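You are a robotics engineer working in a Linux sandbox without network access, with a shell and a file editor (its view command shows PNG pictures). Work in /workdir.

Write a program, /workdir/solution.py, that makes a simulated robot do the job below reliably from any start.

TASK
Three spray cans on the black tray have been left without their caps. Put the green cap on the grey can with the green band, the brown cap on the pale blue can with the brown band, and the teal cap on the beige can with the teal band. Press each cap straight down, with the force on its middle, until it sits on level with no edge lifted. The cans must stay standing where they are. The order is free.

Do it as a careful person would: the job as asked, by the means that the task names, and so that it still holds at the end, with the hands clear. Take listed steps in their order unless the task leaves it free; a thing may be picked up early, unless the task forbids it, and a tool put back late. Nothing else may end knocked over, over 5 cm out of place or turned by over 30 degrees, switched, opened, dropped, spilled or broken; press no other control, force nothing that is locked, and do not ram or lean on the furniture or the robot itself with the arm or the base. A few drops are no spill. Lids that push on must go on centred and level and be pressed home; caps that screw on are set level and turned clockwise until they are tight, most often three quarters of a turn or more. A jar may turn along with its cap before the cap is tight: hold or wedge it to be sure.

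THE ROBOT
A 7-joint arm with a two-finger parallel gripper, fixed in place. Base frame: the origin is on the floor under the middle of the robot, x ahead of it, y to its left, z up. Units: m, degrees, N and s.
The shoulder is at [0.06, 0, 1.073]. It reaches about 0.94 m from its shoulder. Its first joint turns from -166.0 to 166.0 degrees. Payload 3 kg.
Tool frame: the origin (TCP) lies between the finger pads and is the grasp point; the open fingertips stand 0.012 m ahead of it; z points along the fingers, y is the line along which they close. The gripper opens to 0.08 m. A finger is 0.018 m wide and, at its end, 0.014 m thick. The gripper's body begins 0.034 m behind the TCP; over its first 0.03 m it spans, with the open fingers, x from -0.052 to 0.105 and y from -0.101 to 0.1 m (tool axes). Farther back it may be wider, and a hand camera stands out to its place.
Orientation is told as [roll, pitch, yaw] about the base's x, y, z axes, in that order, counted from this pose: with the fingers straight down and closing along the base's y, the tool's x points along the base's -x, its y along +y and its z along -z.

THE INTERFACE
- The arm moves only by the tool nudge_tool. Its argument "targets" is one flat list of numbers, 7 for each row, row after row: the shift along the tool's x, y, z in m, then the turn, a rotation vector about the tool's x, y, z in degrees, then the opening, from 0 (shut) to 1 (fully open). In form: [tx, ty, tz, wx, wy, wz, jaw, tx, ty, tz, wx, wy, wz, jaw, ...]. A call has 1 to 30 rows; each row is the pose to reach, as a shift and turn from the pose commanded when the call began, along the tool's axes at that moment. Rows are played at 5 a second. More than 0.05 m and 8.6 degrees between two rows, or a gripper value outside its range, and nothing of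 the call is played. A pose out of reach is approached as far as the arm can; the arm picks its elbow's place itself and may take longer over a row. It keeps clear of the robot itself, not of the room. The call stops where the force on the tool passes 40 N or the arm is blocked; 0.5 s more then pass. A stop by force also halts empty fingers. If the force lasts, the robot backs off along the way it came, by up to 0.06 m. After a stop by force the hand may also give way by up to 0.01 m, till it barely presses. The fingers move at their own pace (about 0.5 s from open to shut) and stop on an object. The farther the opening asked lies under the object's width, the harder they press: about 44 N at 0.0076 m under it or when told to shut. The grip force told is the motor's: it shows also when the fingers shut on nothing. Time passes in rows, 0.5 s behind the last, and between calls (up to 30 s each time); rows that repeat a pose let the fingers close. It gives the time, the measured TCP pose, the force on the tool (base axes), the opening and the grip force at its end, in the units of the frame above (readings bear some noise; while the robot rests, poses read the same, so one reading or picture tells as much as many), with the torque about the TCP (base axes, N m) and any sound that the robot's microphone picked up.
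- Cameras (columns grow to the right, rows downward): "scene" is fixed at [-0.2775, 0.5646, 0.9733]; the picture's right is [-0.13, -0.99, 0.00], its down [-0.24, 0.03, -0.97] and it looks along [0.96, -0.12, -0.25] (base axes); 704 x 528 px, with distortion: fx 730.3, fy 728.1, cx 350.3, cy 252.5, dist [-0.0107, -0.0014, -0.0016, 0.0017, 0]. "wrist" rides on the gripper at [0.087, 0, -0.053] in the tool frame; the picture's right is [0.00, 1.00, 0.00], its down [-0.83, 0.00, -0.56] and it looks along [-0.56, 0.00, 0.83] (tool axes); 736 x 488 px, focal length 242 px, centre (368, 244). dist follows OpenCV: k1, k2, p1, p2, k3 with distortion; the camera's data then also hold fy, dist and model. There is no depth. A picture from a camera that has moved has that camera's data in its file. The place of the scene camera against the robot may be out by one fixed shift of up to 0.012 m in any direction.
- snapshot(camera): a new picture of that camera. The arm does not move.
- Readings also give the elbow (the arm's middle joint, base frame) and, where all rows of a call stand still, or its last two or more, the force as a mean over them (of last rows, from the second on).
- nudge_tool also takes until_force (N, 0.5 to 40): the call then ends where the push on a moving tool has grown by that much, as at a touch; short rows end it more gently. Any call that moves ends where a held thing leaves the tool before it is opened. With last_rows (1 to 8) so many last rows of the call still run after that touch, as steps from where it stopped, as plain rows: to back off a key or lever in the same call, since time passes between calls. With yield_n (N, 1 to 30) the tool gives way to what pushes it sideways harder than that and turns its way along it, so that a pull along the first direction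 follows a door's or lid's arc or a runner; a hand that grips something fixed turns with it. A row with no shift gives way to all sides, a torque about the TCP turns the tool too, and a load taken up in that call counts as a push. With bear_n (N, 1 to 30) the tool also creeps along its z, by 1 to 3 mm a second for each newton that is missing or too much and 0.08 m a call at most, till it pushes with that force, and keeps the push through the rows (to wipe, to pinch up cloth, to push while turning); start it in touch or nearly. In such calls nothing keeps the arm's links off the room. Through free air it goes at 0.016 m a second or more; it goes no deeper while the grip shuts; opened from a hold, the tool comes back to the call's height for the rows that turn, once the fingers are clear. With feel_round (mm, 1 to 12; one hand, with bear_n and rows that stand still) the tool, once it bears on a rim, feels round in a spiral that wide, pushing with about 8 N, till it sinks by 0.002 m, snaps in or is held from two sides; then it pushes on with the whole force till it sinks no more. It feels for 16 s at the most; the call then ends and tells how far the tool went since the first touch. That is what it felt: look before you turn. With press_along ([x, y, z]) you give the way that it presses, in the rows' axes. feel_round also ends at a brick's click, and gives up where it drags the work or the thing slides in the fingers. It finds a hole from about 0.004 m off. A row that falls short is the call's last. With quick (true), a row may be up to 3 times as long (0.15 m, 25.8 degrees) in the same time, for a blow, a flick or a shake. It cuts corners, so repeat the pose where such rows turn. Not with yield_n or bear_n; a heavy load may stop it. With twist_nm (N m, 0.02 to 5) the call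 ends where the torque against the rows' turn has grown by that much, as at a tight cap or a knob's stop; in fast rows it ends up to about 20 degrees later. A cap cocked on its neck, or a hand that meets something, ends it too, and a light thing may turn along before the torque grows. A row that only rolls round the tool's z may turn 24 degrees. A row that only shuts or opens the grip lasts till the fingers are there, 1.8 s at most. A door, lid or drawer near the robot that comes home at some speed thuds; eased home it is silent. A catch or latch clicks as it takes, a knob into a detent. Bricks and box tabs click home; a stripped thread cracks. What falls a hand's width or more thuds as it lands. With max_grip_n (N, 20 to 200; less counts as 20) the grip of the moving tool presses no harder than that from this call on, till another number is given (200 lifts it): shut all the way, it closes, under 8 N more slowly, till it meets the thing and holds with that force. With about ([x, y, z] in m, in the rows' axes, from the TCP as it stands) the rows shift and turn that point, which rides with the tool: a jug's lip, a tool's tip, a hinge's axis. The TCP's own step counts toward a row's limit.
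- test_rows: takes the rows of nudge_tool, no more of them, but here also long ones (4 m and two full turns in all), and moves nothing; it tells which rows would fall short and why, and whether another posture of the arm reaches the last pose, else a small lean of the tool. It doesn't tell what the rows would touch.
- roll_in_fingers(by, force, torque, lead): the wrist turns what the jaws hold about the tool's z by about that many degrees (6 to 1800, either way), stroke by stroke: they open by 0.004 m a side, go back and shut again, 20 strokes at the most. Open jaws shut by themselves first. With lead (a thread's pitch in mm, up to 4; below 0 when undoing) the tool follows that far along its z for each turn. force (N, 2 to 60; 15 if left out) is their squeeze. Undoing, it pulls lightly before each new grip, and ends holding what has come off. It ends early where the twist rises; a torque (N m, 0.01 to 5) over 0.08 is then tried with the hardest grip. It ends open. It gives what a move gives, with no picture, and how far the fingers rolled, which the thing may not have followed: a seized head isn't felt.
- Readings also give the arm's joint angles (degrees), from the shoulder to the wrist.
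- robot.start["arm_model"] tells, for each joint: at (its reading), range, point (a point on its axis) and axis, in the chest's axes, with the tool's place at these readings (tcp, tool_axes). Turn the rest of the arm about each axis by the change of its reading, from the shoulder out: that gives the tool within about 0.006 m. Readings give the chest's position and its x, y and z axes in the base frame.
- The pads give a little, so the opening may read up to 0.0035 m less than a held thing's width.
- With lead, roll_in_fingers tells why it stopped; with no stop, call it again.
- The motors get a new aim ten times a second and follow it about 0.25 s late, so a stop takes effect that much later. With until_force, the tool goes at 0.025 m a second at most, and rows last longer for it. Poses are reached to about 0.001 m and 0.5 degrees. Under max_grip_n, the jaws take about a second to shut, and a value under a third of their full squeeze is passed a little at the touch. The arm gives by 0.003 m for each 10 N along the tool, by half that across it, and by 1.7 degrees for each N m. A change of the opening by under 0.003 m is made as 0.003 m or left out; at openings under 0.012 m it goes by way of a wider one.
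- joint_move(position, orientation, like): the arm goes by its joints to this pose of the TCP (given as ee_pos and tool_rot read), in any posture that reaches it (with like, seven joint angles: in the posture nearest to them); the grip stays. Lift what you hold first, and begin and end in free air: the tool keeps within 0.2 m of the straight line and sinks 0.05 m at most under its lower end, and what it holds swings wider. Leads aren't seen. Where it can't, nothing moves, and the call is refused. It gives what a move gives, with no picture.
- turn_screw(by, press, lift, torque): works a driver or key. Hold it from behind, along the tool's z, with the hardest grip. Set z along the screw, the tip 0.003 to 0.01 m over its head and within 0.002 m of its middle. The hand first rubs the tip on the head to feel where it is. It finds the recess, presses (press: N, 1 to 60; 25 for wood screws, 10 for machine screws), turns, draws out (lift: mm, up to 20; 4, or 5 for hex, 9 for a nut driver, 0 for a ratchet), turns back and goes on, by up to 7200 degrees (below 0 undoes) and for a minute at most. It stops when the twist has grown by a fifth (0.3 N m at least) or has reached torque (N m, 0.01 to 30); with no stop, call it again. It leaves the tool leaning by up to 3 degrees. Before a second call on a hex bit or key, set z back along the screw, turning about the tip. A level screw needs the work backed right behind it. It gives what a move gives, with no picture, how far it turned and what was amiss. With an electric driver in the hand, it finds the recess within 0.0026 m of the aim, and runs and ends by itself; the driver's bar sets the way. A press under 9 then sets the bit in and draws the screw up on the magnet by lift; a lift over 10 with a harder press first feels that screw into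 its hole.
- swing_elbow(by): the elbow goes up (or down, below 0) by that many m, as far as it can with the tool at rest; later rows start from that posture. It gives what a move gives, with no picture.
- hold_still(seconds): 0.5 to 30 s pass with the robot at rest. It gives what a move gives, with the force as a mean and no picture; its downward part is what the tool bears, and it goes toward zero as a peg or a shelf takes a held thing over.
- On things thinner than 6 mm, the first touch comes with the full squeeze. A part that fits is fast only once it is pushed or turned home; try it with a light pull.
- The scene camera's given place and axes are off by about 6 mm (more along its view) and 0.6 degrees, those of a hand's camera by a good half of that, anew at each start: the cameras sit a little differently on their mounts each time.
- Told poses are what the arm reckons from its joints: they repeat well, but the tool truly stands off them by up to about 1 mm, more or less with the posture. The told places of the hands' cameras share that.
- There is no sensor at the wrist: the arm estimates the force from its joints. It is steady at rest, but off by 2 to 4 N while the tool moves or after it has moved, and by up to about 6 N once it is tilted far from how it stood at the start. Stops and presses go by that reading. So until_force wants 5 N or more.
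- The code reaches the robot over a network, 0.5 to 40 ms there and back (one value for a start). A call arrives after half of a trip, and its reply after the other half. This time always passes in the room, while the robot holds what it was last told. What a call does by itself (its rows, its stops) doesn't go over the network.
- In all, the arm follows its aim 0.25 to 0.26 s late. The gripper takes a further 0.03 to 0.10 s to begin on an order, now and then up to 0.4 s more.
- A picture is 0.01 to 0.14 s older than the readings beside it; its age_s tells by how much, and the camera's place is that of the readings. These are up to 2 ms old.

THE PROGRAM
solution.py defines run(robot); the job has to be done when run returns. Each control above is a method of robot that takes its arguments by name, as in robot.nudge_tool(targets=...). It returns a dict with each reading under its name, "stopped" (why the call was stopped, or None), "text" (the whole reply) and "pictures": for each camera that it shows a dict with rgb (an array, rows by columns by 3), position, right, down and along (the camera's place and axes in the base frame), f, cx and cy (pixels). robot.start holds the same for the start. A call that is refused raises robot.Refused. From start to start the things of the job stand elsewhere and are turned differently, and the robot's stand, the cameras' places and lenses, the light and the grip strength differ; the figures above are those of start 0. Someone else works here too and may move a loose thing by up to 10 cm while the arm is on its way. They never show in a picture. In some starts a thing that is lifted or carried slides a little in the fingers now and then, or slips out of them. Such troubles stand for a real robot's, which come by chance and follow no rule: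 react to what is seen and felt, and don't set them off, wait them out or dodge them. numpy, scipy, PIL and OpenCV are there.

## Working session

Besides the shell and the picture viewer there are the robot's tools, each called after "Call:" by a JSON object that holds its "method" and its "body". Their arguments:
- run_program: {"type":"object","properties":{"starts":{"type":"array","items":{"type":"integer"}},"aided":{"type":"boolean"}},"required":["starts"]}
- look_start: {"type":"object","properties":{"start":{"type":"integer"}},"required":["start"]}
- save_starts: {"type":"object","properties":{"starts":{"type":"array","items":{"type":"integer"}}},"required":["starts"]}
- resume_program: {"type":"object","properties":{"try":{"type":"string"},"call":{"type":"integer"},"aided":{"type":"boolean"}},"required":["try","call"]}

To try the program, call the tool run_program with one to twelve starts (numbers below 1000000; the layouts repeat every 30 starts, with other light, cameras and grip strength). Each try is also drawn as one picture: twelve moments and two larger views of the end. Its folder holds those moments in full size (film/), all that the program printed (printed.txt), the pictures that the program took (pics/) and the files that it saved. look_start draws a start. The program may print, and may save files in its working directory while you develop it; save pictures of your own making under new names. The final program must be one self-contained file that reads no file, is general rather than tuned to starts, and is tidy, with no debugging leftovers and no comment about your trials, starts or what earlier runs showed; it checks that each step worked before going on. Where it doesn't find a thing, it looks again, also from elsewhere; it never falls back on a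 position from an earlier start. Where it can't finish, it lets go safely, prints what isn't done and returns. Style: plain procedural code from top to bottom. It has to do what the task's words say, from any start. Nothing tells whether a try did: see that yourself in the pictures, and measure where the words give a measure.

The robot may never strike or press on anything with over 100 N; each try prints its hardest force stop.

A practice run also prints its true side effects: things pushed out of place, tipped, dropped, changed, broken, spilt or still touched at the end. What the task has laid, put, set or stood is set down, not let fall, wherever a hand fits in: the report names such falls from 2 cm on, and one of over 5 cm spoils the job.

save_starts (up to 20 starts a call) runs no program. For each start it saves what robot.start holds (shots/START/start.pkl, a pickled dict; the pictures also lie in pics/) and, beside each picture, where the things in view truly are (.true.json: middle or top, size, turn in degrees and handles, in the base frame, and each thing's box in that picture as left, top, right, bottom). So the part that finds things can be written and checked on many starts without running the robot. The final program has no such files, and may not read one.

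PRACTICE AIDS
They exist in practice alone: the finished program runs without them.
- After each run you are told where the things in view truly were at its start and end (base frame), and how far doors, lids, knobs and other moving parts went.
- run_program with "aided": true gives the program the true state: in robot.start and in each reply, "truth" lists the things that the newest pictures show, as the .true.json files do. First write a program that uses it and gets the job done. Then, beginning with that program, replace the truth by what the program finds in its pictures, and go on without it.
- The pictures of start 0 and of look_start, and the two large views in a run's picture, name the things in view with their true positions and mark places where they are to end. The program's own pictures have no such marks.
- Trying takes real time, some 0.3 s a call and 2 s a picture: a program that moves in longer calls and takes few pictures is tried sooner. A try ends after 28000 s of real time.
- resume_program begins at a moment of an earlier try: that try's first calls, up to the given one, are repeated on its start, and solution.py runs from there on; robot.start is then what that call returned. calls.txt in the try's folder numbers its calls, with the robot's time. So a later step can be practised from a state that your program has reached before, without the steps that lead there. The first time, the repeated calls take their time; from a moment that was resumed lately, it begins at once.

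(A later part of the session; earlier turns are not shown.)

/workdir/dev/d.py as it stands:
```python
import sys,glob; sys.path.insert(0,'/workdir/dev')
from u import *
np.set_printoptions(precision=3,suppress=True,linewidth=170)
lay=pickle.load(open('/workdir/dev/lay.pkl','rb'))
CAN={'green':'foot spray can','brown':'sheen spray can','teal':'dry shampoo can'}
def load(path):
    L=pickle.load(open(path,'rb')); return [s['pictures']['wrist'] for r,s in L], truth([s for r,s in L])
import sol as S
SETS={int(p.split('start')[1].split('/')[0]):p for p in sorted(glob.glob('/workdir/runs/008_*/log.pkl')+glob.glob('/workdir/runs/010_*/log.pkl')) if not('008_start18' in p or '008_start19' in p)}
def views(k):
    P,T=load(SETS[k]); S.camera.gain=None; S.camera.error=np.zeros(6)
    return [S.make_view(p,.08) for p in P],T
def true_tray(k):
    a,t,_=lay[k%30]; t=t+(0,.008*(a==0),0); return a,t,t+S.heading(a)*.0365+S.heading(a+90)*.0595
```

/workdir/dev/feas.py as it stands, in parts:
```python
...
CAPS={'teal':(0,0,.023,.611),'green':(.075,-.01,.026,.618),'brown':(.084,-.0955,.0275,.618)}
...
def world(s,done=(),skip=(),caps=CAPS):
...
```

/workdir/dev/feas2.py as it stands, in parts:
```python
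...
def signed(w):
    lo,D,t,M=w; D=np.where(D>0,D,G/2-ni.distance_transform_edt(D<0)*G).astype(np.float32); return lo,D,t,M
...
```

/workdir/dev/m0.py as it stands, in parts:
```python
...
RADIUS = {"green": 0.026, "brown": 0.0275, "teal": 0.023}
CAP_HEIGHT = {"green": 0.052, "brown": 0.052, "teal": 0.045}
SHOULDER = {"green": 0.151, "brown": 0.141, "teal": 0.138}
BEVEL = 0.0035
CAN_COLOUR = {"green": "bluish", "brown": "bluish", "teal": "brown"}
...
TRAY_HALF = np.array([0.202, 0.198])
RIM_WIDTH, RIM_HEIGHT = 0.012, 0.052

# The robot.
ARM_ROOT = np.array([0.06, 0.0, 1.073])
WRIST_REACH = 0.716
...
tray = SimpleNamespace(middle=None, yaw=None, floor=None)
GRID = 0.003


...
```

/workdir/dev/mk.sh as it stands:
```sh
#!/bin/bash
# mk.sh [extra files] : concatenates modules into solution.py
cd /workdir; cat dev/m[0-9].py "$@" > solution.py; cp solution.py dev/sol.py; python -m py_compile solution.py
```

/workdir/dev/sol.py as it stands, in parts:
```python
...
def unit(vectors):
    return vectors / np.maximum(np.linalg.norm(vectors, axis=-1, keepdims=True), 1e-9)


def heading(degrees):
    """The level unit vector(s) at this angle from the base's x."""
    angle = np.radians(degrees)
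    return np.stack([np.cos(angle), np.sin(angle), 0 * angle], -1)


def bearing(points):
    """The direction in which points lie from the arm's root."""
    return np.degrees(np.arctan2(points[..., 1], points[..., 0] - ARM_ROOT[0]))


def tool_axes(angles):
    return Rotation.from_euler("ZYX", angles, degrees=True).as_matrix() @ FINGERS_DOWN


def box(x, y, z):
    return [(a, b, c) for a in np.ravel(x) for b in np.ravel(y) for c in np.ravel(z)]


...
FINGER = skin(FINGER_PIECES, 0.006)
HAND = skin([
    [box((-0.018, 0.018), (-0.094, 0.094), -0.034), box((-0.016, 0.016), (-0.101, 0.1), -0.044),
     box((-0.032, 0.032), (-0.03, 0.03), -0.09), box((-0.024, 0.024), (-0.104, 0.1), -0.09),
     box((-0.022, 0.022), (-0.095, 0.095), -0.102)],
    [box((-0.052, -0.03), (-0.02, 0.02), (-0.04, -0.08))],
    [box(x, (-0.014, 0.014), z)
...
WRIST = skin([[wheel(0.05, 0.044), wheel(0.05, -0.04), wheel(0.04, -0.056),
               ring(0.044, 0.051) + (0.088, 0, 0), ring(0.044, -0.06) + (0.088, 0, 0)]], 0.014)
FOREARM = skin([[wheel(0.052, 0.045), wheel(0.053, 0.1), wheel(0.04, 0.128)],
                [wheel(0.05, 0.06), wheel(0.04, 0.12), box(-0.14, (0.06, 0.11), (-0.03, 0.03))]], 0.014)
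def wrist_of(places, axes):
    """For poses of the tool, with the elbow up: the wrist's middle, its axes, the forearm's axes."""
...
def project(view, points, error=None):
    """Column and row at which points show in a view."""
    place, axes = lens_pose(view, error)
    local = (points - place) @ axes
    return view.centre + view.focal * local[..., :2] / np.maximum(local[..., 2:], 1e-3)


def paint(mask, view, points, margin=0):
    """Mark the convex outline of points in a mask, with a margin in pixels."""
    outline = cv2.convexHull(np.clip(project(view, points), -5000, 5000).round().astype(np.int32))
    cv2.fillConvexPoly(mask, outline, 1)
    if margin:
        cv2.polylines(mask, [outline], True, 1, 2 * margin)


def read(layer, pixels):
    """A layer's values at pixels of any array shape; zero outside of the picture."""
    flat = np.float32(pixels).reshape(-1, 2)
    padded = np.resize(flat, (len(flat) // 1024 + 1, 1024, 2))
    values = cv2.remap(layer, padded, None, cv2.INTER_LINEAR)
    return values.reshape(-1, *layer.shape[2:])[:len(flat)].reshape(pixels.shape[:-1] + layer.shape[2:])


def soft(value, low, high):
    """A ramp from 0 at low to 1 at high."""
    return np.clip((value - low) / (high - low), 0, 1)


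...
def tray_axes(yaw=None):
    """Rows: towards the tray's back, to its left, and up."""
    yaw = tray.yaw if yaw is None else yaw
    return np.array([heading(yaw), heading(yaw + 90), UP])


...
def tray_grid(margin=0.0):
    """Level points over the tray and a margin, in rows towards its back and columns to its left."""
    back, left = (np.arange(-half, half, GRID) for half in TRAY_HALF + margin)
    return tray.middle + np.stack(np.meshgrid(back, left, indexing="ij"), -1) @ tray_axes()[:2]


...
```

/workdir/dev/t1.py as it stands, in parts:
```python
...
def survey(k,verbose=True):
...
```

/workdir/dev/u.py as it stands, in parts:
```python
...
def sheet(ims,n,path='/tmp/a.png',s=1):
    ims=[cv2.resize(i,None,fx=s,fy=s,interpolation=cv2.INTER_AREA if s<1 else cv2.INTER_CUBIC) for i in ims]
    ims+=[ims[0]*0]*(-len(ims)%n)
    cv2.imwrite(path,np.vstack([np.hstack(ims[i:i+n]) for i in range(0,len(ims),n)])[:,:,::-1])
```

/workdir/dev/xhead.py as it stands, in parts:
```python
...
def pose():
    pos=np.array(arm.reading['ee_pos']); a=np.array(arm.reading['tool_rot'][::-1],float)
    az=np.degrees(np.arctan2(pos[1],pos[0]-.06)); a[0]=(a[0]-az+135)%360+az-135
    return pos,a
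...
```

View /tmp/a.png

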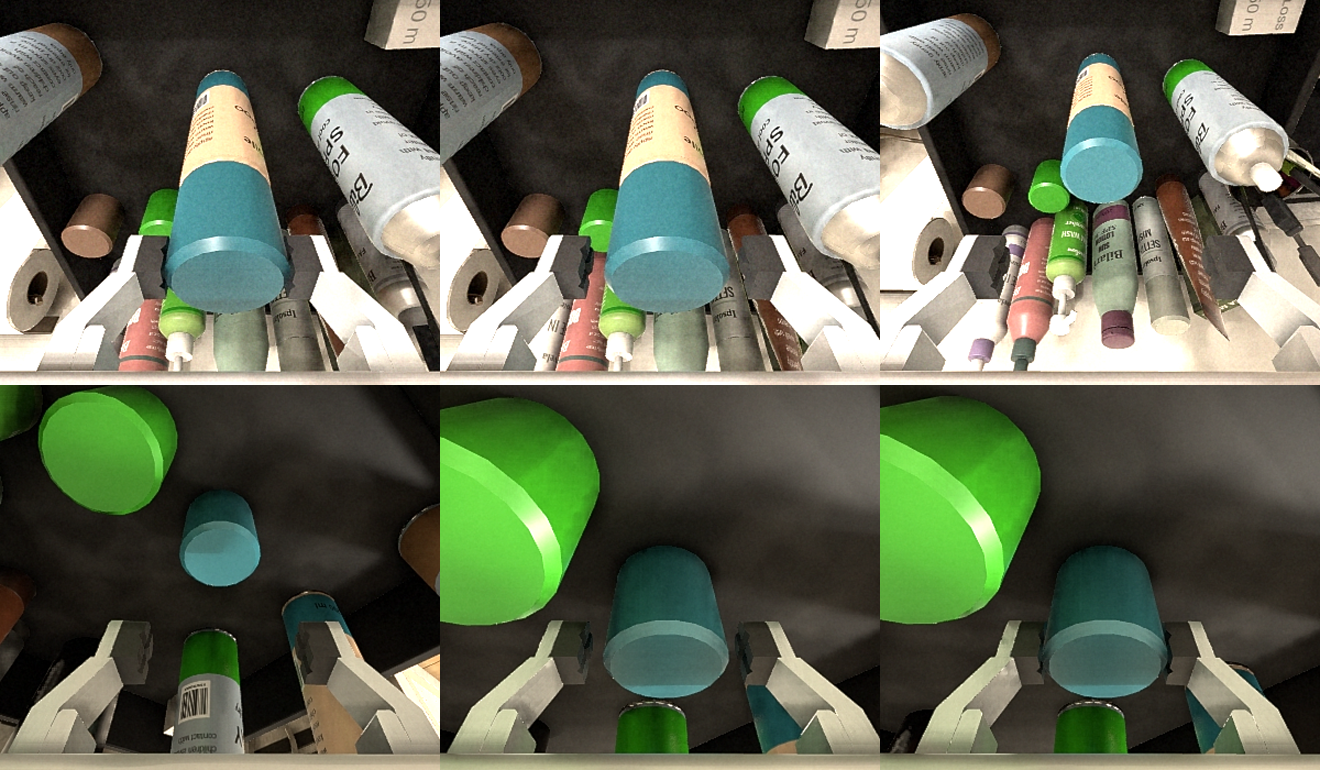

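```bash
cd /workdir; python - <<'E'
s=open('/workdir/dev/m0.py').read()
s=s.replace('''GRID = 0.003
''','''scene = SimpleNamespace(caps={}, cans={}, loose=set(), done=set(), held=None, heights=None, room=None)
random = np.random.default_rng(0)
''')
s=s.replace('''# The robot.
''','''TALLEST = 0.22
GRID, MAP_MARGIN = 0.003, 0.09

# The robot.
''').replace("RIM_WIDTH, RIM_HEIGHT = 0.012, 0.052\n\n","RIM_WIDTH, RIM_HEIGHT = 0.012, 0.052\n")
s=s.replace('''UP = np''','''# The room that the arm must keep from things, and the room beyond which more is no better.
LEAST_ROOM, AMPLE_ROOM = 0.004, 0.011

UP = np''')
open('/workdir/dev/m0.py','w').write(s)
E
cat > dev/m4.py <<'E'
# ---------------------------------------------------------------- mapping the other things

def disc_of(radius):
    cells = int(radius / GRID)
    return np.hypot(*np.mgrid[-cells:cells + 1, -cells:cells + 1]) * GRID <= radius + 1e-6


def bare_masks(view, level):
    """Where a view shows the bare tray, and where it shows it plain for some way around."""
    on_tray = np.zeros(view.value.shape, np.uint8)
    corners = box(*np.outer(TRAY_HALF, (-1, 1)), (tray.floor, tray.floor + RIM_HEIGHT))
    paint(on_tray, view, tray.middle + corners @ tray_axes())
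    smooth = cv2.GaussianBlur(view.rgb, (0, 0), 1.1)
    value = smooth.max(2)
    bare = (view.value < 2.4 * level) & (np.ptp(smooth, axis=2) < 0.3 * (value + 10))
    bare = cv2.morphologyEx(np.uint8(bare), cv2.MORPH_OPEN, np.ones((5, 5), np.uint8))
    ridges = cv2.morphologyEx(value, cv2.MORPH_TOPHAT, np.ones((13, 13), np.uint8))
    plain = np.uint8((value < 2.2 * level) & (ridges < 0.55 * level))
    plain = cv2.erode(plain, cv2.getStructuringElement(cv2.MORPH_ELLIPSE, (13, 13)))
    return bare * on_tray * view.open, plain * on_tray * view.open


def map_heights(views):
    """Heights over the tray's floor of all but the caps and cans.

    Space through which a view shows the bare tray is free; what is left, and has a footing, is a thing.
    """
    grid = tray_grid(MAP_MARGIN)
    local = (grid - tray.middle) @ tray_axes()[:2].T
    beyond = (abs(local) - TRAY_HALF).max(-1)
    inside = beyond < -RIM_WIDTH - 0.006
    floor = np.float32(grid[inside] + tray.floor * UP)
    values = [np.where(read(view.open, project(view, floor)) > 0.99, read(view.value, project(view, floor)), 255)
              for view in views]
    level = np.percentile(np.percentile(values, 30, axis=0), 50)

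    layers = np.arange(0.03, TALLEST, 0.006)
    solid = np.repeat(inside[..., None], len(layers), 2)
    busy = inside.copy()
    for view in views:
        bare, plain = bare_masks(view, level)
        solid[inside] &= read(bare, project(view, floor[:, None] + layers[:, None] * UP)) < 0.9
        busy[inside] &= read(plain, project(view, floor + 0.115 * UP)) < 0.9

    apart = np.min([np.linalg.norm(grid - place * (1, 1, 0), axis=-1) - RADIUS[name]
                    for name, place in [*scene.caps.items(), *scene.cans.items()]], 0)
    footing = ndimage.binary_opening(solid[..., :10].any(2) & (apart > 0.005), disc_of(0.007))
    heights = np.zeros(inside.shape)
    for index, layer in enumerate(layers):
        if index % 5 == 4:
            footing = ndimage.binary_dilation(footing, disc_of(0.0045)) & (apart > 0.003)
        heights[footing & solid[..., index]] = layer + 0.006

    # Mirrors and thin dark things show only as a busy patch; they count as tall.
    busy = ndimage.binary_closing(busy, disc_of(0.007))
    busy &= (apart > 0.015) & ~ndimage.binary_dilation(heights > 0.1, disc_of(0.015))
    heights[ndimage.binary_dilation(ndimage.binary_opening(busy, disc_of(0.013)), disc_of(0.009))] = TALLEST

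    # Nothing is measured outside: the arm keeps above the rim, more so at the sides, and off the back.
    heights = np.maximum(heights, (RIM_HEIGHT + 0.002) * (beyond > -RIM_WIDTH))
    heights[(abs(local[..., 1]) > TRAY_HALF[1] + 0.05) & (local[..., 0] > 0.07)] = RIM_HEIGHT + 0.045
    heights[local[..., 0] > TRAY_HALF[0] + 0.005] = 1.0
    return heights


def room_around(heights):
    """For each cell of the space over the map, its distance from things; below zero inside them."""
    free = (np.arange(0.5, 85) * GRID) > heights[..., None]
    outside, inside = ndimage.distance_transform_edt(free), ndimage.distance_transform_edt(~free)
    return np.float32(np.where(free, outside - 0.5, 0.5 - inside) * GRID)


def room_with(caps, capped):
    """The distances with these caps standing on the tray and the cans, some of them capped."""
    cylinders = [(place, RADIUS[name], CAP_HEIGHT[name]) for name, place in caps.items()]
    for name, place in scene.cans.items():
        radius, top = RADIUS[name], SHOULDER[name]
        if name in capped:
            cylinders.append((place, radius, top + REST + CAP_HEIGHT[name]))
        else:
            cylinders += [(place, radius, top), (place, radius - 0.006, top + 0.01),
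                          (place, 0.55 * radius, top + 0.017), (place, 0.008, top + 0.033)]
    room, grid = scene.room.copy(), tray_grid(MAP_MARGIN)
    for place, radius, top in cylinders:
        aside = np.linalg.norm(grid - place * (1, 1, 0), axis=-1) - radius
        near = aside < 0.025
        aside, over = aside[near, None], np.arange(0.5, room.shape[2]) * GRID - top
        distance = np.hypot(np.maximum(aside, 0), np.maximum(over, 0)) + np.minimum(np.maximum(aside, over), 0)
        room[near] = np.minimum(room[near], distance)
    return room


def map_cells(points):
    """Points in the map's cells, as fractions."""
    corner = np.r_[-TRAY_HALF - MAP_MARGIN - GRID / 2, 0]
    return ((points - tray.middle - tray.floor * UP) @ tray_axes().T - corner) / GRID


def at_points(values, points):
    """The values of a level map at points."""
    cells = map_cells(points).astype(int)
    return values.ravel()[np.ravel_multi_index((cells[..., 0], cells[..., 1]), values.shape, mode="clip")]


E
cat > dev/m5.py <<'E'
# ---------------------------------------------------------------- planning

def search(score, low, high, count=3000):
    """The best score in a box and its values, by random trials that close in on the best ones.

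    score takes rows of values, and a stride by which it may thin out its work.
    """
    low, high = np.array(low, float), np.array(high, float)
    values = random.uniform(low, high, (count, len(low)))
    values = values[np.argsort(-score(values, 4))[:24]]
    for spread in (0.08, 0.06, 0.04, 0.03, 0.02, 0.012, 0.008, 0.004):
        steps = random.normal(size=(len(values), 16, len(low))) * spread * (high - low)
        steps[:, 0] = 0
        trials = np.clip(values[:, None] + steps, low, high)
        scores = score(trials.reshape(-1, len(low)), 1).reshape(len(values), -1)
        order = np.argsort(-scores.max(1))[:max(6, len(values) * 3 // 4)]
        values = trials[order, scores.argmax(1)[order]]
    return scores.max(), values[0]


def clearance(room, poses, openings, stride=1):
    """The least distance of the arm from things in each pose; poses near the arm's limits count as tight."""
    places, axes = poses[:, :3], tool_axes(poses[:, 3:])
    middle, wrist_axes, forearm_axes = wrist_of(places, axes)
    across = np.einsum("ni,nij->nj", axes[:, :, 0], wrist_axes)
    expected = bearing(places) - poses[:, 3]
    last_joint = expected + (np.degrees(np.arctan2(-across[:, 1], -across[:, 0])) - expected + 180) % 360 - 180
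    bend = np.degrees(np.arccos(np.clip(np.sum(forearm_axes[:, :, 0] * axes[:, :, 2], 1), -1, 1)))
    least = LEAST_ROOM + np.min([3 * (WRIST_REACH - np.linalg.norm(middle - ARM_ROOT, axis=1)),
                                 0.001 * (161 - abs(last_joint + 45)), 0.001 * (bend - 10)], 0)
    spread = axes[:, :, 1] * np.reshape(openings, (-1, 1)) / 2
    for points, origins, turns, slack in (
            (FINGER, places + spread, axes, 0.003), (FINGER * (1, -1, 1), places - spread, axes, 0.003),
            (HAND, places, axes, 0), (WRIST, middle, wrist_axes, 0), (FOREARM, middle, forearm_axes, 0)):
        some = np.flatnonzero(least > -0.02)
        turns = np.float32(tray_axes() @ turns[some] / GRID)
        cells = np.int32(turns @ np.float32(points[::stride].T) + np.float32(map_cells(origins[some]))[..., None])
        flat = np.ravel_multi_index((cells[:, 0], cells[:, 1], cells[:, 2]), room.shape, mode="clip")
        least[some] = np.minimum(least[some], room.ravel()[flat].min(1) + slack)
    return np.maximum(least, -0.02)


def grip_poses(name, places, values):
    """Poses that grip standing caps; values: yaw from the bearing, pitch, roll, offset, depth."""
    angles = values[:, :3] + np.outer(bearing(places), (1, 0, 0))
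    depth = values[:, 4] + RADIUS[name] * abs(np.sin(np.radians(values[:, 2])))
    pads = (places + heading(angles[:, 0]) * values[:, 3:4]
            + np.outer(tray.floor + CAP_HEIGHT[name] - depth, UP))
    return np.c_[pads - 0.003 * tool_axes(angles)[:, :, 2], angles]


def plan_grip(room, name, place):
    """The best grip on a cap that stands at a place."""
    opening = 2 * RADIUS[name] + 0.01

    def score(values, stride):
        least = clearance(room, grip_poses(name, place, values), opening, stride)
        return np.minimum(least, AMPLE_ROOM) - abs(values) @ (0, 2e-5, 2e-4, 0.2, -0.2)

    _, values = search(score, (-115, -45, -10, -0.005, 0.006), (205, 45, 10, 0.005, 0.013), 4000)
    poses = grip_poses(name, place, values[None])
    return SimpleNamespace(name=name, pose=poses[0], opening=opening, way=None,
                           room=clearance(room, poses, opening)[0])


def touch_poses(points, values):
    """Poses in which one fingertip rests on points; values: yaw from the bearing, pitch, roll,
    and the opening, whose sign tells which finger."""
    angles = values[:, :3] + np.outer(bearing(points), (1, 0, 0))
    axes = tool_axes(angles)
    lowest = -np.tanh(30 * axes[:, 2, :2]) * (0.008, 0.006)
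    tips = np.c_[lowest[:, 0], lowest[:, 1] + values[:, 3] / 2 + 0.007 * np.sign(values[:, 3]), np.full(len(axes), 0.012)]
    return np.c_[points - np.einsum("nij,nj->ni", axes, tips), angles]


def distance_to_grip(room, name, place, gap):
    """For each cell of the map, how far a cap has to slide from there to be gripped with ample room."""
    count = 24000
    places = place + np.c_[random.uniform(-0.13, 0.13, (count, 2)), np.zeros(count)]
    places = places[at_points(gap, places) > 0.006]
    values = random.uniform((-115, -35, 0, 0, 0.008), (205, 35, 0, 0, 0.008), (len(places), 5))
    poses = grip_poses(name, places, values)
    for stride in (12, 1):
        good = clearance(room, poses, 2 * RADIUS[name] + 0.01, stride) > AMPLE_ROOM - 0.002
        places, poses = places[good], poses[good]
        if not good.any():
            break
    distance = np.ones(gap.shape)
    distance[tuple(map_cells(places).astype(int).T[:2])] = 0
    steps = -GRID * np.hypot(*np.mgrid[-2:3, -2:3])
    toll = np.where(gap > -0.004, GRID * soft(gap, 0.005, -0.001), 1)
    for _ in range(40):
        distance = np.minimum(distance, ndimage.grey_erosion(distance, structure=steps) + toll)
    return distance


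def plan_drag(room, name, place):
    """The best stroke of a fingertip on a cap's top towards a place where it can be gripped, if any."""
    gap = room[:, :, 3] - RADIUS[name]
    gap = np.maximum(gap, ndimage.distance_transform_edt(room[:, :, 8] > 0) * GRID - GRID / 2 - RADIUS[name])
    distance = distance_to_grip(room, name, place, gap)
    least_gap = min(at_points(gap, place), 0.003) - 0.0011
    top = place + (tray.floor + CAP_HEIGHT[name]) * UP

    def strokes(values):
        ways = heading(values[:, 4] + bearing(place)) * values[:, 5:]
        return touch_poses(top - 0.006 * unit(ways), values), ways

    def rooms(values, stride):
        poses, ways = strokes(values)
        return np.min([clearance(room, poses + share * np.c_[ways, 0 * ways], abs(values[:, 3]), stride)
                       for share in (0, 0.5, 1)], 0)

    def score(values, stride):
        poses, ways = strokes(values)
        gain = at_points(distance, place) - at_points(distance, place + ways)
        squeeze = least_gap - at_points(gap, place + ways[:, None] * np.linspace(0.1, 1, 10)[:, None]).min(1)
        lean = tool_axes(poses[:, 3:])[:, 2, 1] * np.sign(values[:, 3])
        fits = (gain > 0.004) & (squeeze <= 0) & ((lean < -0.08) | (abs(values[:, 3]) > 2 * RADIUS[name] + 0.004))
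        scores = np.full(len(values), -1.0)
        if fits.any():
            scores[fits] = (np.minimum(rooms(values[fits], stride), AMPLE_ROOM) + 0.1 * gain[fits]
                            - 2e-5 * np.hypot(*values[fits, 1:3].T))
        return scores

    best, values = search(score, (-115, -45, -45, -0.08, 0, 0.008), (205, 45, 45, 0.08, 360, 0.06), 40000)
    poses, ways = strokes(values[None])
    return SimpleNamespace(name=name, pose=poses[0], opening=abs(values[3]), way=ways[0],
                           room=rooms(values[None], 1)[0] if best > -1 else -1)


def plan_steps():
    """Grips and drags, in order, that get the most caps on their cans with the most room."""
    queue, best, count = [(0.0, 0, 0.0, [], dict(scene.caps))], (0, 0.0, []), 0
    for _ in range(30):
        if not queue:
            break
        _, _, cost, steps, caps = heapq.heappop(queue)
        best = max(best, (len(scene.caps) - len(caps), -cost, steps), key=lambda entry: entry[:2])
        if not caps:
            break
        capped = scene.done | scene.loose | set(scene.caps) - set(caps)
        for name, place in caps.items():
            others = {other: caps[other] for other in caps if other != name}
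            room = room_with(others, capped)
            options = [plan_grip(room, name, place)]
            if options[0].room < AMPLE_ROOM - 0.004:
                options.append(plan_drag(room, name, place))
            for step in options:
                if step.room >= LEAST_ROOM:
                    after = others if step.way is None else {**others, name: place + step.way}
                    total = cost + 3 * soft(step.room, AMPLE_ROOM, LEAST_ROOM) ** 2 + (step.way is not None)
                    count += 1
                    rank = total + 1.5 * len(after) + (10 * step.room if step.way is None else 0)
                    heapq.heappush(queue, (rank, count, total, steps + [step], after))
    return best[2]


E
sed -i 's/^BEVEL = 0.0035/BEVEL = 0.0035\nREST = 0.003/' dev/m0.py
cat > dev/t4.py <<'E'
from t1 import *
import feas2
def desc(st): return '%s:%s r%.0f %s'%(st.name,'grip' if st.way is None else 'drag(%.0f,%.0f)'%tuple((S.tray_axes()@st.way)[:2]*1000),st.room*1000,np.round(st.pose[3:]-[S.tray.yaw,0,0]).astype(int).tolist())
def trueroom(k,steps):
    caps={n:list(c) for n,c in feas2.CAPS.items()}; done=[]; o=[]; a,t,_=true_tray(k); feas2.lay[k%30]=(a,t,lay[k%30][2])
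    for st in steps:
        w=feas2.signed(feas2.world(k%30,done,(st.name,),caps)); o.append(round(1000*feas2.total(w,st.pose[None,:3],S.tool_axes(st.pose[None,3:]),st.opening/2,1,.003)[0]))
        if st.way is None: done.append(st.name)
        else: d=S.tray_axes()@st.way; caps[st.name][0]+=d[0]; caps[st.name][1]+=d[1]
    return o
if __name__=='__main__':
  ims=[]
  for k in map(int,sys.argv[1:]) if sys.argv[1:] else SETS:
    V,T,S.scene.caps,S.scene.cans=survey(k,False); t0=time.time()
    H=S.map_heights(V); S.scene.room=S.room_around(H); t1=time.time()
    ims.append(cv2.applyColorMap(np.uint8(np.clip(H/.23,0,1)*255)[::-1,::-1][20:-20,10:-10],cv2.COLORMAP_VIRIDIS)[...,::-1])
    st=S.plan_steps(); print(k,'%.0f+%.0fs'%(t1-t0,time.time()-t1),' | '.join(map(desc,st)),trueroom(k,st),flush=True)
  sheet(ims,7,s=1.3)
E
dev/mk.sh; cd dev; python t4.py
```

```text
0 2+5s teal:grip r7 [159, -15, -8] | green:grip r7 [39, -20, 8] | brown:drag(-24,27) r13 [-10, -8, -8] | brown:grip r14 [51, -7, 0] [7, 9, 14, 16]
13 2+5s teal:grip r13 [11, 6, 0] | green:drag(-30,-0) r10 [15, -22, 10] | green:grip r10 [-12, -1, 2] | brown:drag(-30,15) r13 [15, -11, -13] | brown:grip r10 [46, 2, 0] [11, 9, 14, 19, 10]
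14 1+3s teal:grip r11 [19, 11, 0] | brown:drag(-13,19) r12 [30, -14, -14] | brown:grip r11 [47, -4, -1] | green:drag(-24,19) r11 [21, -19, 15] | green:grip r10 [12, 0, 0] [11, 18, 9, 12, 14]
2 1+3s teal:grip r12 [5, 0, 0] | green:grip r7 [39, -26, 0] | brown:drag(-37,35) r12 [63, -9, -5] | brown:grip r11 [36, 2, 0] [11, 9, 20, 14]
23 1+5s teal:grip r12 [166, -5, -1] | green:drag(-24,-18) r11 [43, -35, 22] | green:grip r10 [-3, -6, 1] | brown:drag(-31,32) r12 [54, -13, -3] | brown:grip r11 [34, -10, 0] [16, 14, 9, 19, 14]
26 2+2s green:grip r9 [7, -22, -2] | teal:grip r9 [0, 20, 6] | brown:drag(1,28) r13 [37, -18, -23] | brown:grip r14 [38, -8, 0] [10, 6, 12, 14]
5 2+4s teal:grip r11 [6, 10, 4] | green:drag(-21,3) r12 [6, -26, 24] | green:grip r12 [4, -4, 1] | brown:drag(-24,45) r11 [55, -7, -37] | brown:grip r13 [43, -5, 0] [11, 14, 16, 15, 16]
8 2+2s teal:grip r15 [-15, 2, 0] | green:grip r7 [39, -24, -1] | brown:drag(-4,21) r12 [58, -7, 3] | brown:grip r11 [51, -12, 0] [14, 9, 27, 12]
31 1+4s teal:grip r11 [-68, -9, -2] | green:drag(-8,29) r12 [15, -26, 14] | green:drag(-27,-15) r11 [38, -23, 6] | green:drag(-20,3) r11 [27, -13, 8] | green:grip r9 [25, -4, -1] [11, 13, 11, 16, 8]
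48 2+28s teal:grip r6 [-57, 2, -1] [4]
50 2+3s green:grip r7 [9, -13, 0] | teal:grip r12 [32, 4, 0] | brown:drag(-23,31) r11 [31, -13, -16] | brown:grip r10 [47, -5, 0] [9, 10, 14, 11]
53 2+5s teal:grip r13 [176, 3, 0] | green:drag(-20,36) r11 [-16, -21, 40] | green:grip r8 [38, -12, 2] | brown:drag(-41,28) r13 [196, 29, -18] | brown:grip r15 [46, -9, 0] [16, 11, 12, 25, 16]
59 2+24s teal:grip r12 [98, 0, -4] | brown:drag(-27,24) r13 [46, -24, 3] | brown:drag(-35,5) r14 [190, 21, -19] | brown:grip r13 [33, -7, 0] [11, 15, 20, 11]
```

View /tmp/a.png

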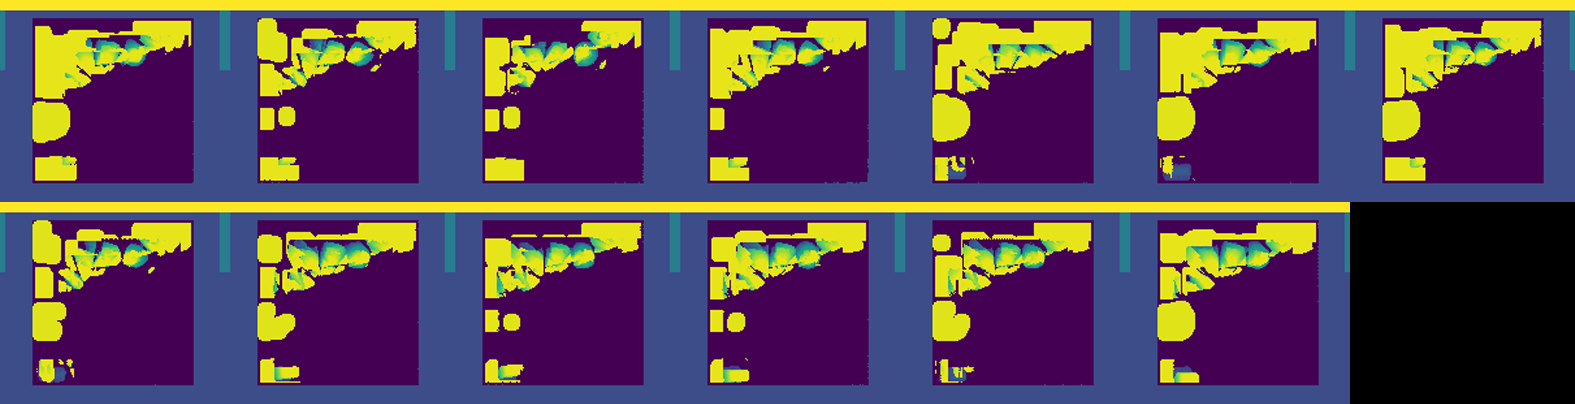

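```bash
cd /workdir; python - <<'E'
s=open('/workdir/dev/m4.py').read()
s=s.replace('''    heights = np.zeros(inside.shape)
''','''    heights = np.zeros(inside.shape)
''').replace('''        heights[footing & solid[..., index]] = layer + 0.006
''','''        borne = ndimage.maximum_filter(heights, 3) > layer - 0.037
        heights[footing & borne & solid[..., index]] = layer + 0.006
''').replace("busy = ndimage.binary_closing(busy, disc_of(0.007))","busy = ndimage.binary_closing(busy, disc_of(0.009))")
open('/workdir/dev/m4.py','w').write(s)
E
dev/mk.sh; cd dev; cat > t5.py <<'E'
from t4 import *
ims=[]
for k,cases in ((31,[('brown',('teal','green')),('brown',())]),(48,[('green',()),('green',('teal',)),('brown',())]),(59,[('green',()),('green',('teal',)),('green',('teal','brown'))])):
    V,T,S.scene.caps,S.scene.cans=survey(k,False)
    H=S.map_heights(V); S.scene.room=S.room_around(H)
    for n,done in cases:
        room=S.room_with({o:p for o,p in S.scene.caps.items() if o!=n and o not in done},set(done)); p=S.scene.caps[n]
        print(k,done,desc(S.plan_grip(room,n,p)),desc(S.plan_drag(room,n,p)))
        gap=S.ndimage.distance_transform_edt(room[:,:,8]>0)*S.GRID-S.GRID/2-S.RADIUS[n]; D=S.distance_to_grip(room,n,p,gap)
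        im=cv2.applyColorMap(np.uint8(np.clip(D/.15,0,1)*255),cv2.COLORMAP_JET)[...,::-1].copy(); h=(room<0).sum(2); im[h>3]=np.minimum(h[h>3,None]*3,255); im[D==0]=255
        c=S.map_cells(p).astype(int); im[c[0]-1:c[0]+2,c[1]-1:c[1]+2]=(0,255,0); ims.append(im[::-1,::-1][25:-25,25:-25])
sheet(ims,4,s=2.2)
E
python t5.py
```

```text
31 ('teal', 'green') brown:grip r-11 [175, 28, 0] brown:drag(-25,-22) r-1000 [76, -16, 31]
31 () brown:grip r-11 [172, 29, 0] brown:drag(-39,-25) r-1000 [159, -2, -12]
48 () green:grip r-2 [203, 34, 2] green:drag(-2,-37) r-1000 [48, -9, -7]
48 ('teal',) green:grip r-12 [199, 35, 0] green:drag(-40,-38) r-1000 [124, 10, -9]
48 () brown:grip r-17 [160, 30, 2] brown:drag(35,-6) r-1000 [-84, -10, -6]
59 () green:grip r-14 [3, -34, 1] green:drag(-13,-30) r10 [57, -33, 8]
59 ('teal',) green:grip r-16 [176, 37, -2] green:drag(-22,13) r7 [61, -36, 7]
59 ('teal', 'brown') green:grip r-20 [89, 0, 0] green:drag(-0,-32) r-4 [87, 0, -11]
```

View /tmp/a.png

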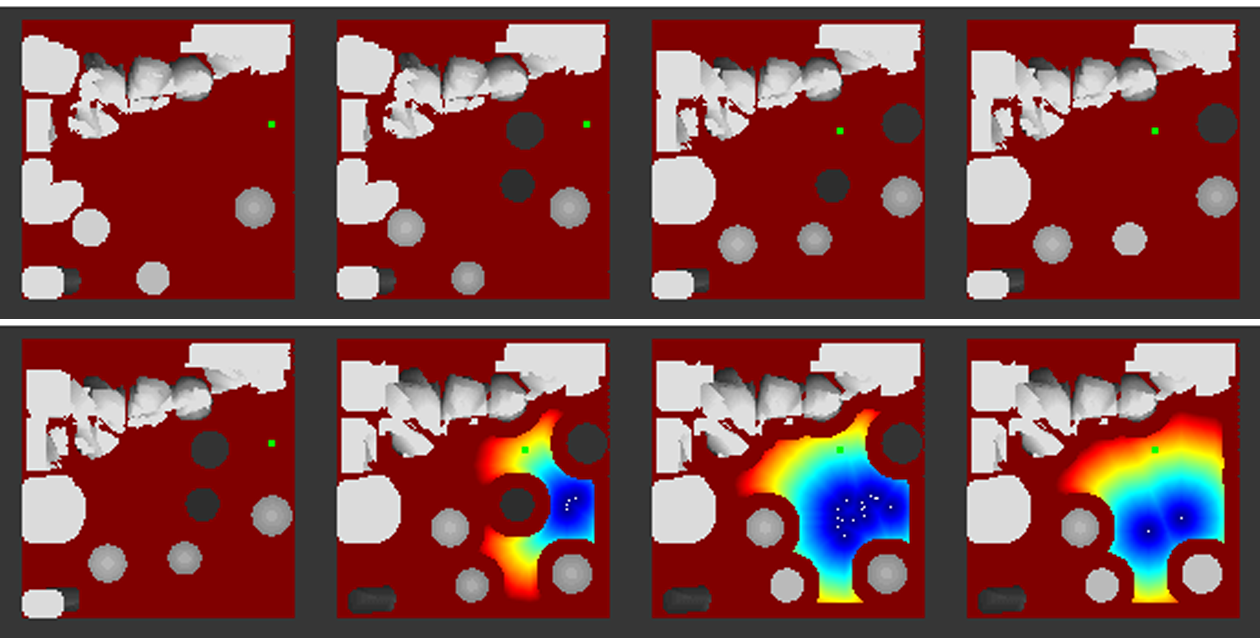

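```bash
cd /workdir; python - <<'E'
s=open('/workdir/dev/m5.py').read()
i=s.index('def distance_to_grip'); j=s.index('    least_gap =')
s=s[:i]+'''def sliding_distance(gap, place):
    """For each cell of the map, how far a cap has to slide to a place; gap is its room in each cell."""
    distance = np.ones(gap.shape)
    distance[tuple(map_cells(place).astype(int)[:2])] = 0
    steps = -GRID * np.hypot(*np.mgrid[-2:3, -2:3])
    toll = np.where(gap > -0.004, GRID * soft(gap, 0.005, -0.001), 1)
    for _ in range(40):
        distance = np.minimum(distance, ndimage.grey_erosion(distance, structure=steps) + toll)
    return distance


def nearest_grip_place(room, name, place, gap):
    """The place close by where a cap could be gripped best."""
    distance = sliding_distance(gap, place)

    def score(values, stride):
        places = place + values[:, 5:] @ np.eye(2, 3)
        scores = -0.1 - at_points(distance, places)
        fits = (scores > -0.5) & (at_points(gap, places) > 0.003)
        if fits.any():
            scores[fits] = (grip_score(room, name, places[fits], values[fits, :5], stride)
                            - 0.03 * at_points(distance, places[fits]))
        return scores

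    _, values = search(score, (*GRIP_LOW, -0.14, -0.14), (*GRIP_HIGH, 0.14, 0.14), 40000)
    return place + (*values[5:], 0)


def plan_drag(room, name, place):
    """The best stroke of a fingertip on a cap's top towards a place where it can be gripped."""
    gap = (ndimage.distance_transform_edt(room[:, :, 8] > 0) - 0.5) * GRID - RADIUS[name]
    distance = sliding_distance(gap, nearest_grip_place(room, name, place, gap))
'''+s[j:]
i=s.index('def plan_grip'); j=s.index('def touch_poses')
s=s[:i]+'''def grip_score(room, name, places, values, stride):
    """Room comes first; upright, centred and deep grips are better."""
    least = clearance(room, grip_poses(name, places, values), 2 * RADIUS[name] + GRIP_PLAY, stride)
    return np.minimum(least, AMPLE_ROOM) - abs(values) @ (0, 2e-5, 2e-4, 0.2, -0.2)


def plan_grip(room, name, place):
    """The best grip on a cap that stands at a place."""
    _, values = search(lambda values, stride: grip_score(room, name, place, values, stride),
                       GRIP_LOW, GRIP_HIGH, 5000)
    poses, opening = grip_poses(name, place, values[None]), 2 * RADIUS[name] + GRIP_PLAY
    return SimpleNamespace(name=name, pose=poses[0], opening=opening, way=None,
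                           room=clearance(room, poses, opening)[0])


'''+s[j:]
s=s.replace("(205, 45, 45, 0.08, 360, 0.06)","(205, 45, 45, 0.08, 360, 0.08)")
s=s.replace("for share in (0, 0.5, 1)], 0)","for share in np.linspace(0, 1, 2 if stride > 1 else 5)], 0)")
i=s.index('def plan_steps')
s=s[:i]+'''def plan_steps():
    """Grips and drags, in order, that get the most caps on their cans with the most room."""
    queue, best, count = [(0.0, 0, 0.0, [], dict(scene.caps))], (0, 0.0, []), 0
    for _ in range(40):
        if not queue:
            break
        _, _, cost, steps, caps = heapq.heappop(queue)
        best = max(best, (len(scene.caps) - len(caps), -cost, steps), key=lambda entry: entry[:2])
        if not caps:
            break
        capped = scene.done | scene.loose | set(scene.caps) - set(caps)
        options = []
        for name, place in caps.items():
            room = room_with({other: caps[other] for other in caps if other != name}, capped)
            options.append(plan_grip(room, name, place))
            if options[-1].room < AMPLE_ROOM - 0.004:
                options.append(plan_drag(room, name, place))
        options = [step for step in options if step.room >= LEAST_ROOM]
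        stuck = len(caps) - len({step.name for step in options})
        for step in options:
            after = dict(caps)
            if step.way is None:
                del after[step.name]
            else:
                after[step.name] = caps[step.name] + step.way
            total = cost + 3 * soft(step.room, AMPLE_ROOM, LEAST_ROOM) ** 2 + (step.way is not None)
            count += 1
            rank = total + 1.5 * len(after) + 4 * stuck + 10 * step.room * (step.way is None)
            heapq.heappush(queue, (rank, count, total, steps + [step], after))
    return best[2]


'''
open('/workdir/dev/m5.py','w').write(s)
s=open('/workdir/dev/m0.py').read()
s=s.replace('''
UP = np''','''# The jaws' play around a cap, and the range of a grip: yaw from the bearing, pitch, roll, offset, depth.
GRIP_PLAY = 0.01
GRIP_LOW, GRIP_HIGH = (-115, -45, -10, -0.005, 0.006), (205, 45, 10, 0.005, 0.013)

UP = np''')
open('/workdir/dev/m0.py','w').write(s)
E
dev/mk.sh; cd dev; export OMP_NUM_THREADS=1; (python t4.py 48 23 5 & python t4.py 31 59 53 14; wait)
```

```text
48 2+23s green:drag(-10,22) r11 [32, -25, 9] | green:drag(-12,11) r13 [42, -19, 0] | green:grip r8 [35, -18, 0] | teal:grip r7 [-65, 6, 1] [13, 17, 15, 6]
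31 2+40s green:drag(-16,30) r9 [15, -26, 16] | green:drag(-11,15) r13 [21, -23, 9] | green:grip r8 [29, -21, 3] | teal:grip r10 [-67, -9, -2] [8, 20, 9, 9]
23 1+6s teal:grip r12 [167, -1, 0] | green:drag(-17,-3) r11 [33, -20, 10] | green:grip r10 [41, -12, 0] | brown:drag(-36,22) r12 [49, -13, -2] | brown:grip r12 [53, -11, 0] [16, 16, 11, 24, 10]
5 1+3s green:grip r7 [-20, -11, 6] | teal:grip r11 [11, 10, 8] | brown:drag(-9,22) r13 [49, -13, -34] | brown:grip r11 [45, -10, 0] [10, 12, 19, 11]
59 2+25s green:drag(-5,-12) r11 [-27, -30, -5] | teal:grip r11 [95, 0, -4] | green:drag(-22,-2) r10 [215, 37, -22] | green:drag(-32,-15) r11 [157, 17, -32] | green:grip r11 [61, -10, 0] | brown:drag(-42,46) r11 [207, 32, -15] | brown:grip r7 [41, -15, -1] [13, 10, 13, 16, 11, 22, 11]
53 1+4s teal:grip r12 [170, -2, -1] | green:drag(-34,-28) r11 [48, -28, 6] | green:grip r12 [167, 3, -5] | brown:drag(-42,26) r11 [42, -19, 6] | brown:grip r14 [47, -10, 0] [16, 19, 14, 27, 14]
14 2+4s green:grip r9 [15, -16, 2] | teal:grip r11 [-75, 3, 0] | brown:drag(-11,24) r13 [33, -11, -11] | brown:grip r11 [50, -3, -2] [13, 11, 18, 11]
```

```bash
cd /workdir/dev; cat > t5.py <<'E'
from t4 import *
for k in (31,48):
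    V,T,S.scene.caps,S.scene.cans=survey(k,False)
    H=S.map_heights(V); S.scene.room=S.room_around(H); n='brown'; p=S.scene.caps[n]; A=S.tray_axes()
    for gone,done in (((),()),(('green',),()),(('green',),('green',)),(('green','teal'),('green','teal'))):
        room=S.room_with({o:q for o,q in S.scene.caps.items() if o!=n and o not in gone},set(done))
        gap=(S.ndimage.distance_transform_edt(room[:,:,8]>0)-.5)*S.GRID-S.RADIUS[n]
        g=S.nearest_grip_place(room,n,p,gap); top=p+(S.tray.floor+.052)*S.UP; o=[]
        for d in (90,135,180):
            q=top-.006*S.heading(S.tray.yaw+d)
            def sc(v,st):
                P=S.touch_poses(q,v); lean=S.tool_axes(P[:,3:])[:,2,1]*np.sign(v[:,3])
                return np.where((lean<-.08)|(abs(v[:,3])>.059),S.clearance(room,P,abs(v[:,3]),st),-1)
            b,v=S.search(sc,(-115,-60,-60,-.08),(205,60,60,.08),20000); o.append((round(b*1000),np.round(v*[1,1,1,1000]).astype(int).tolist()))
        print(k,gone,done,'goal',(A@(g-p)*1000).round()[:2],desc(S.plan_grip(room,n,g)),'gap',round(S.at_points(gap,p)*1000),desc(S.plan_drag(room,n,p)),o)
E
python t5.py
```

```text
31 () () goal [-52.   0.] brown:grip r-1 [-73, 12, 10] gap 4 brown:drag(-2,14) r10 [6, -29, -12] [(15, [-2, -27, -14, 80]), (13, [-7, -30, -10, 80]), (10, [-6, -31, -9, 79])]
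31 ('green',) () goal [-49. 138.] brown:grip r11 [35, -19, 2] gap 4 brown:drag(2,8) r13 [0, -28, -11] [(15, [-2, -27, -14, 80]), (13, [-5, -30, -12, 80]), (10, [-7, -30, -6, 79])]
31 ('green',) ('green',) goal [-51. 144.] brown:grip r12 [32, -19, 7] gap 4 brown:drag(1,9) r10 [4, -29, -12] [(13, [-7, -29, -9, 76]), (11, [-3, -31, -11, 69]), (10, [-9, -30, -7, 77])]
31 ('green', 'teal') ('green', 'teal') goal [-83. 114.] brown:grip r10 [216, 1, 0] gap 4 brown:drag(-1,9) r11 [4, -28, -16] [(15, [-3, -27, -13, 80]), (14, [-7, -30, -10, 80]), (10, [-3, -31, -11, 77])]
48 () () goal [-47.  39.] brown:grip r2 [87, 13, -10] gap 4 brown:drag(-12,24) r-3 [172, 27, -15] [(2, [0, -27, -6, 80]), (-2, [178, 27, 8, -79]), (0, [186, 30, -1, 76])]
48 ('green',) () goal [-34. 115.] brown:grip r10 [36, -19, 0] gap 4 brown:drag(-1,50) r-2 [165, 26, -19] [(1, [4, -30, -5, 65]), (0, [3, -32, -4, 78]), (-2, [172, 33, -11, 80])]
48 ('green',) ('green',) goal [-30. 114.] brown:grip r4 [36, -23, 2] gap 4 brown:drag(0,75) r-6 [200, 25, 24] [(3, [6, -30, -7, 76]), (1, [-1, -30, -5, 80]), (0, [184, 30, -4, 80])]
48 ('green', 'teal') ('green', 'teal') goal [-178.   20.] brown:grip r11 [-58, -4, 3] gap 4 brown:drag(-18,63) r-6 [173, 26, -16] [(1, [8, -26, -16, 75]), (-1, [12, -31, -14, 80]), (-2, [4, -31, -9, 80])]
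```

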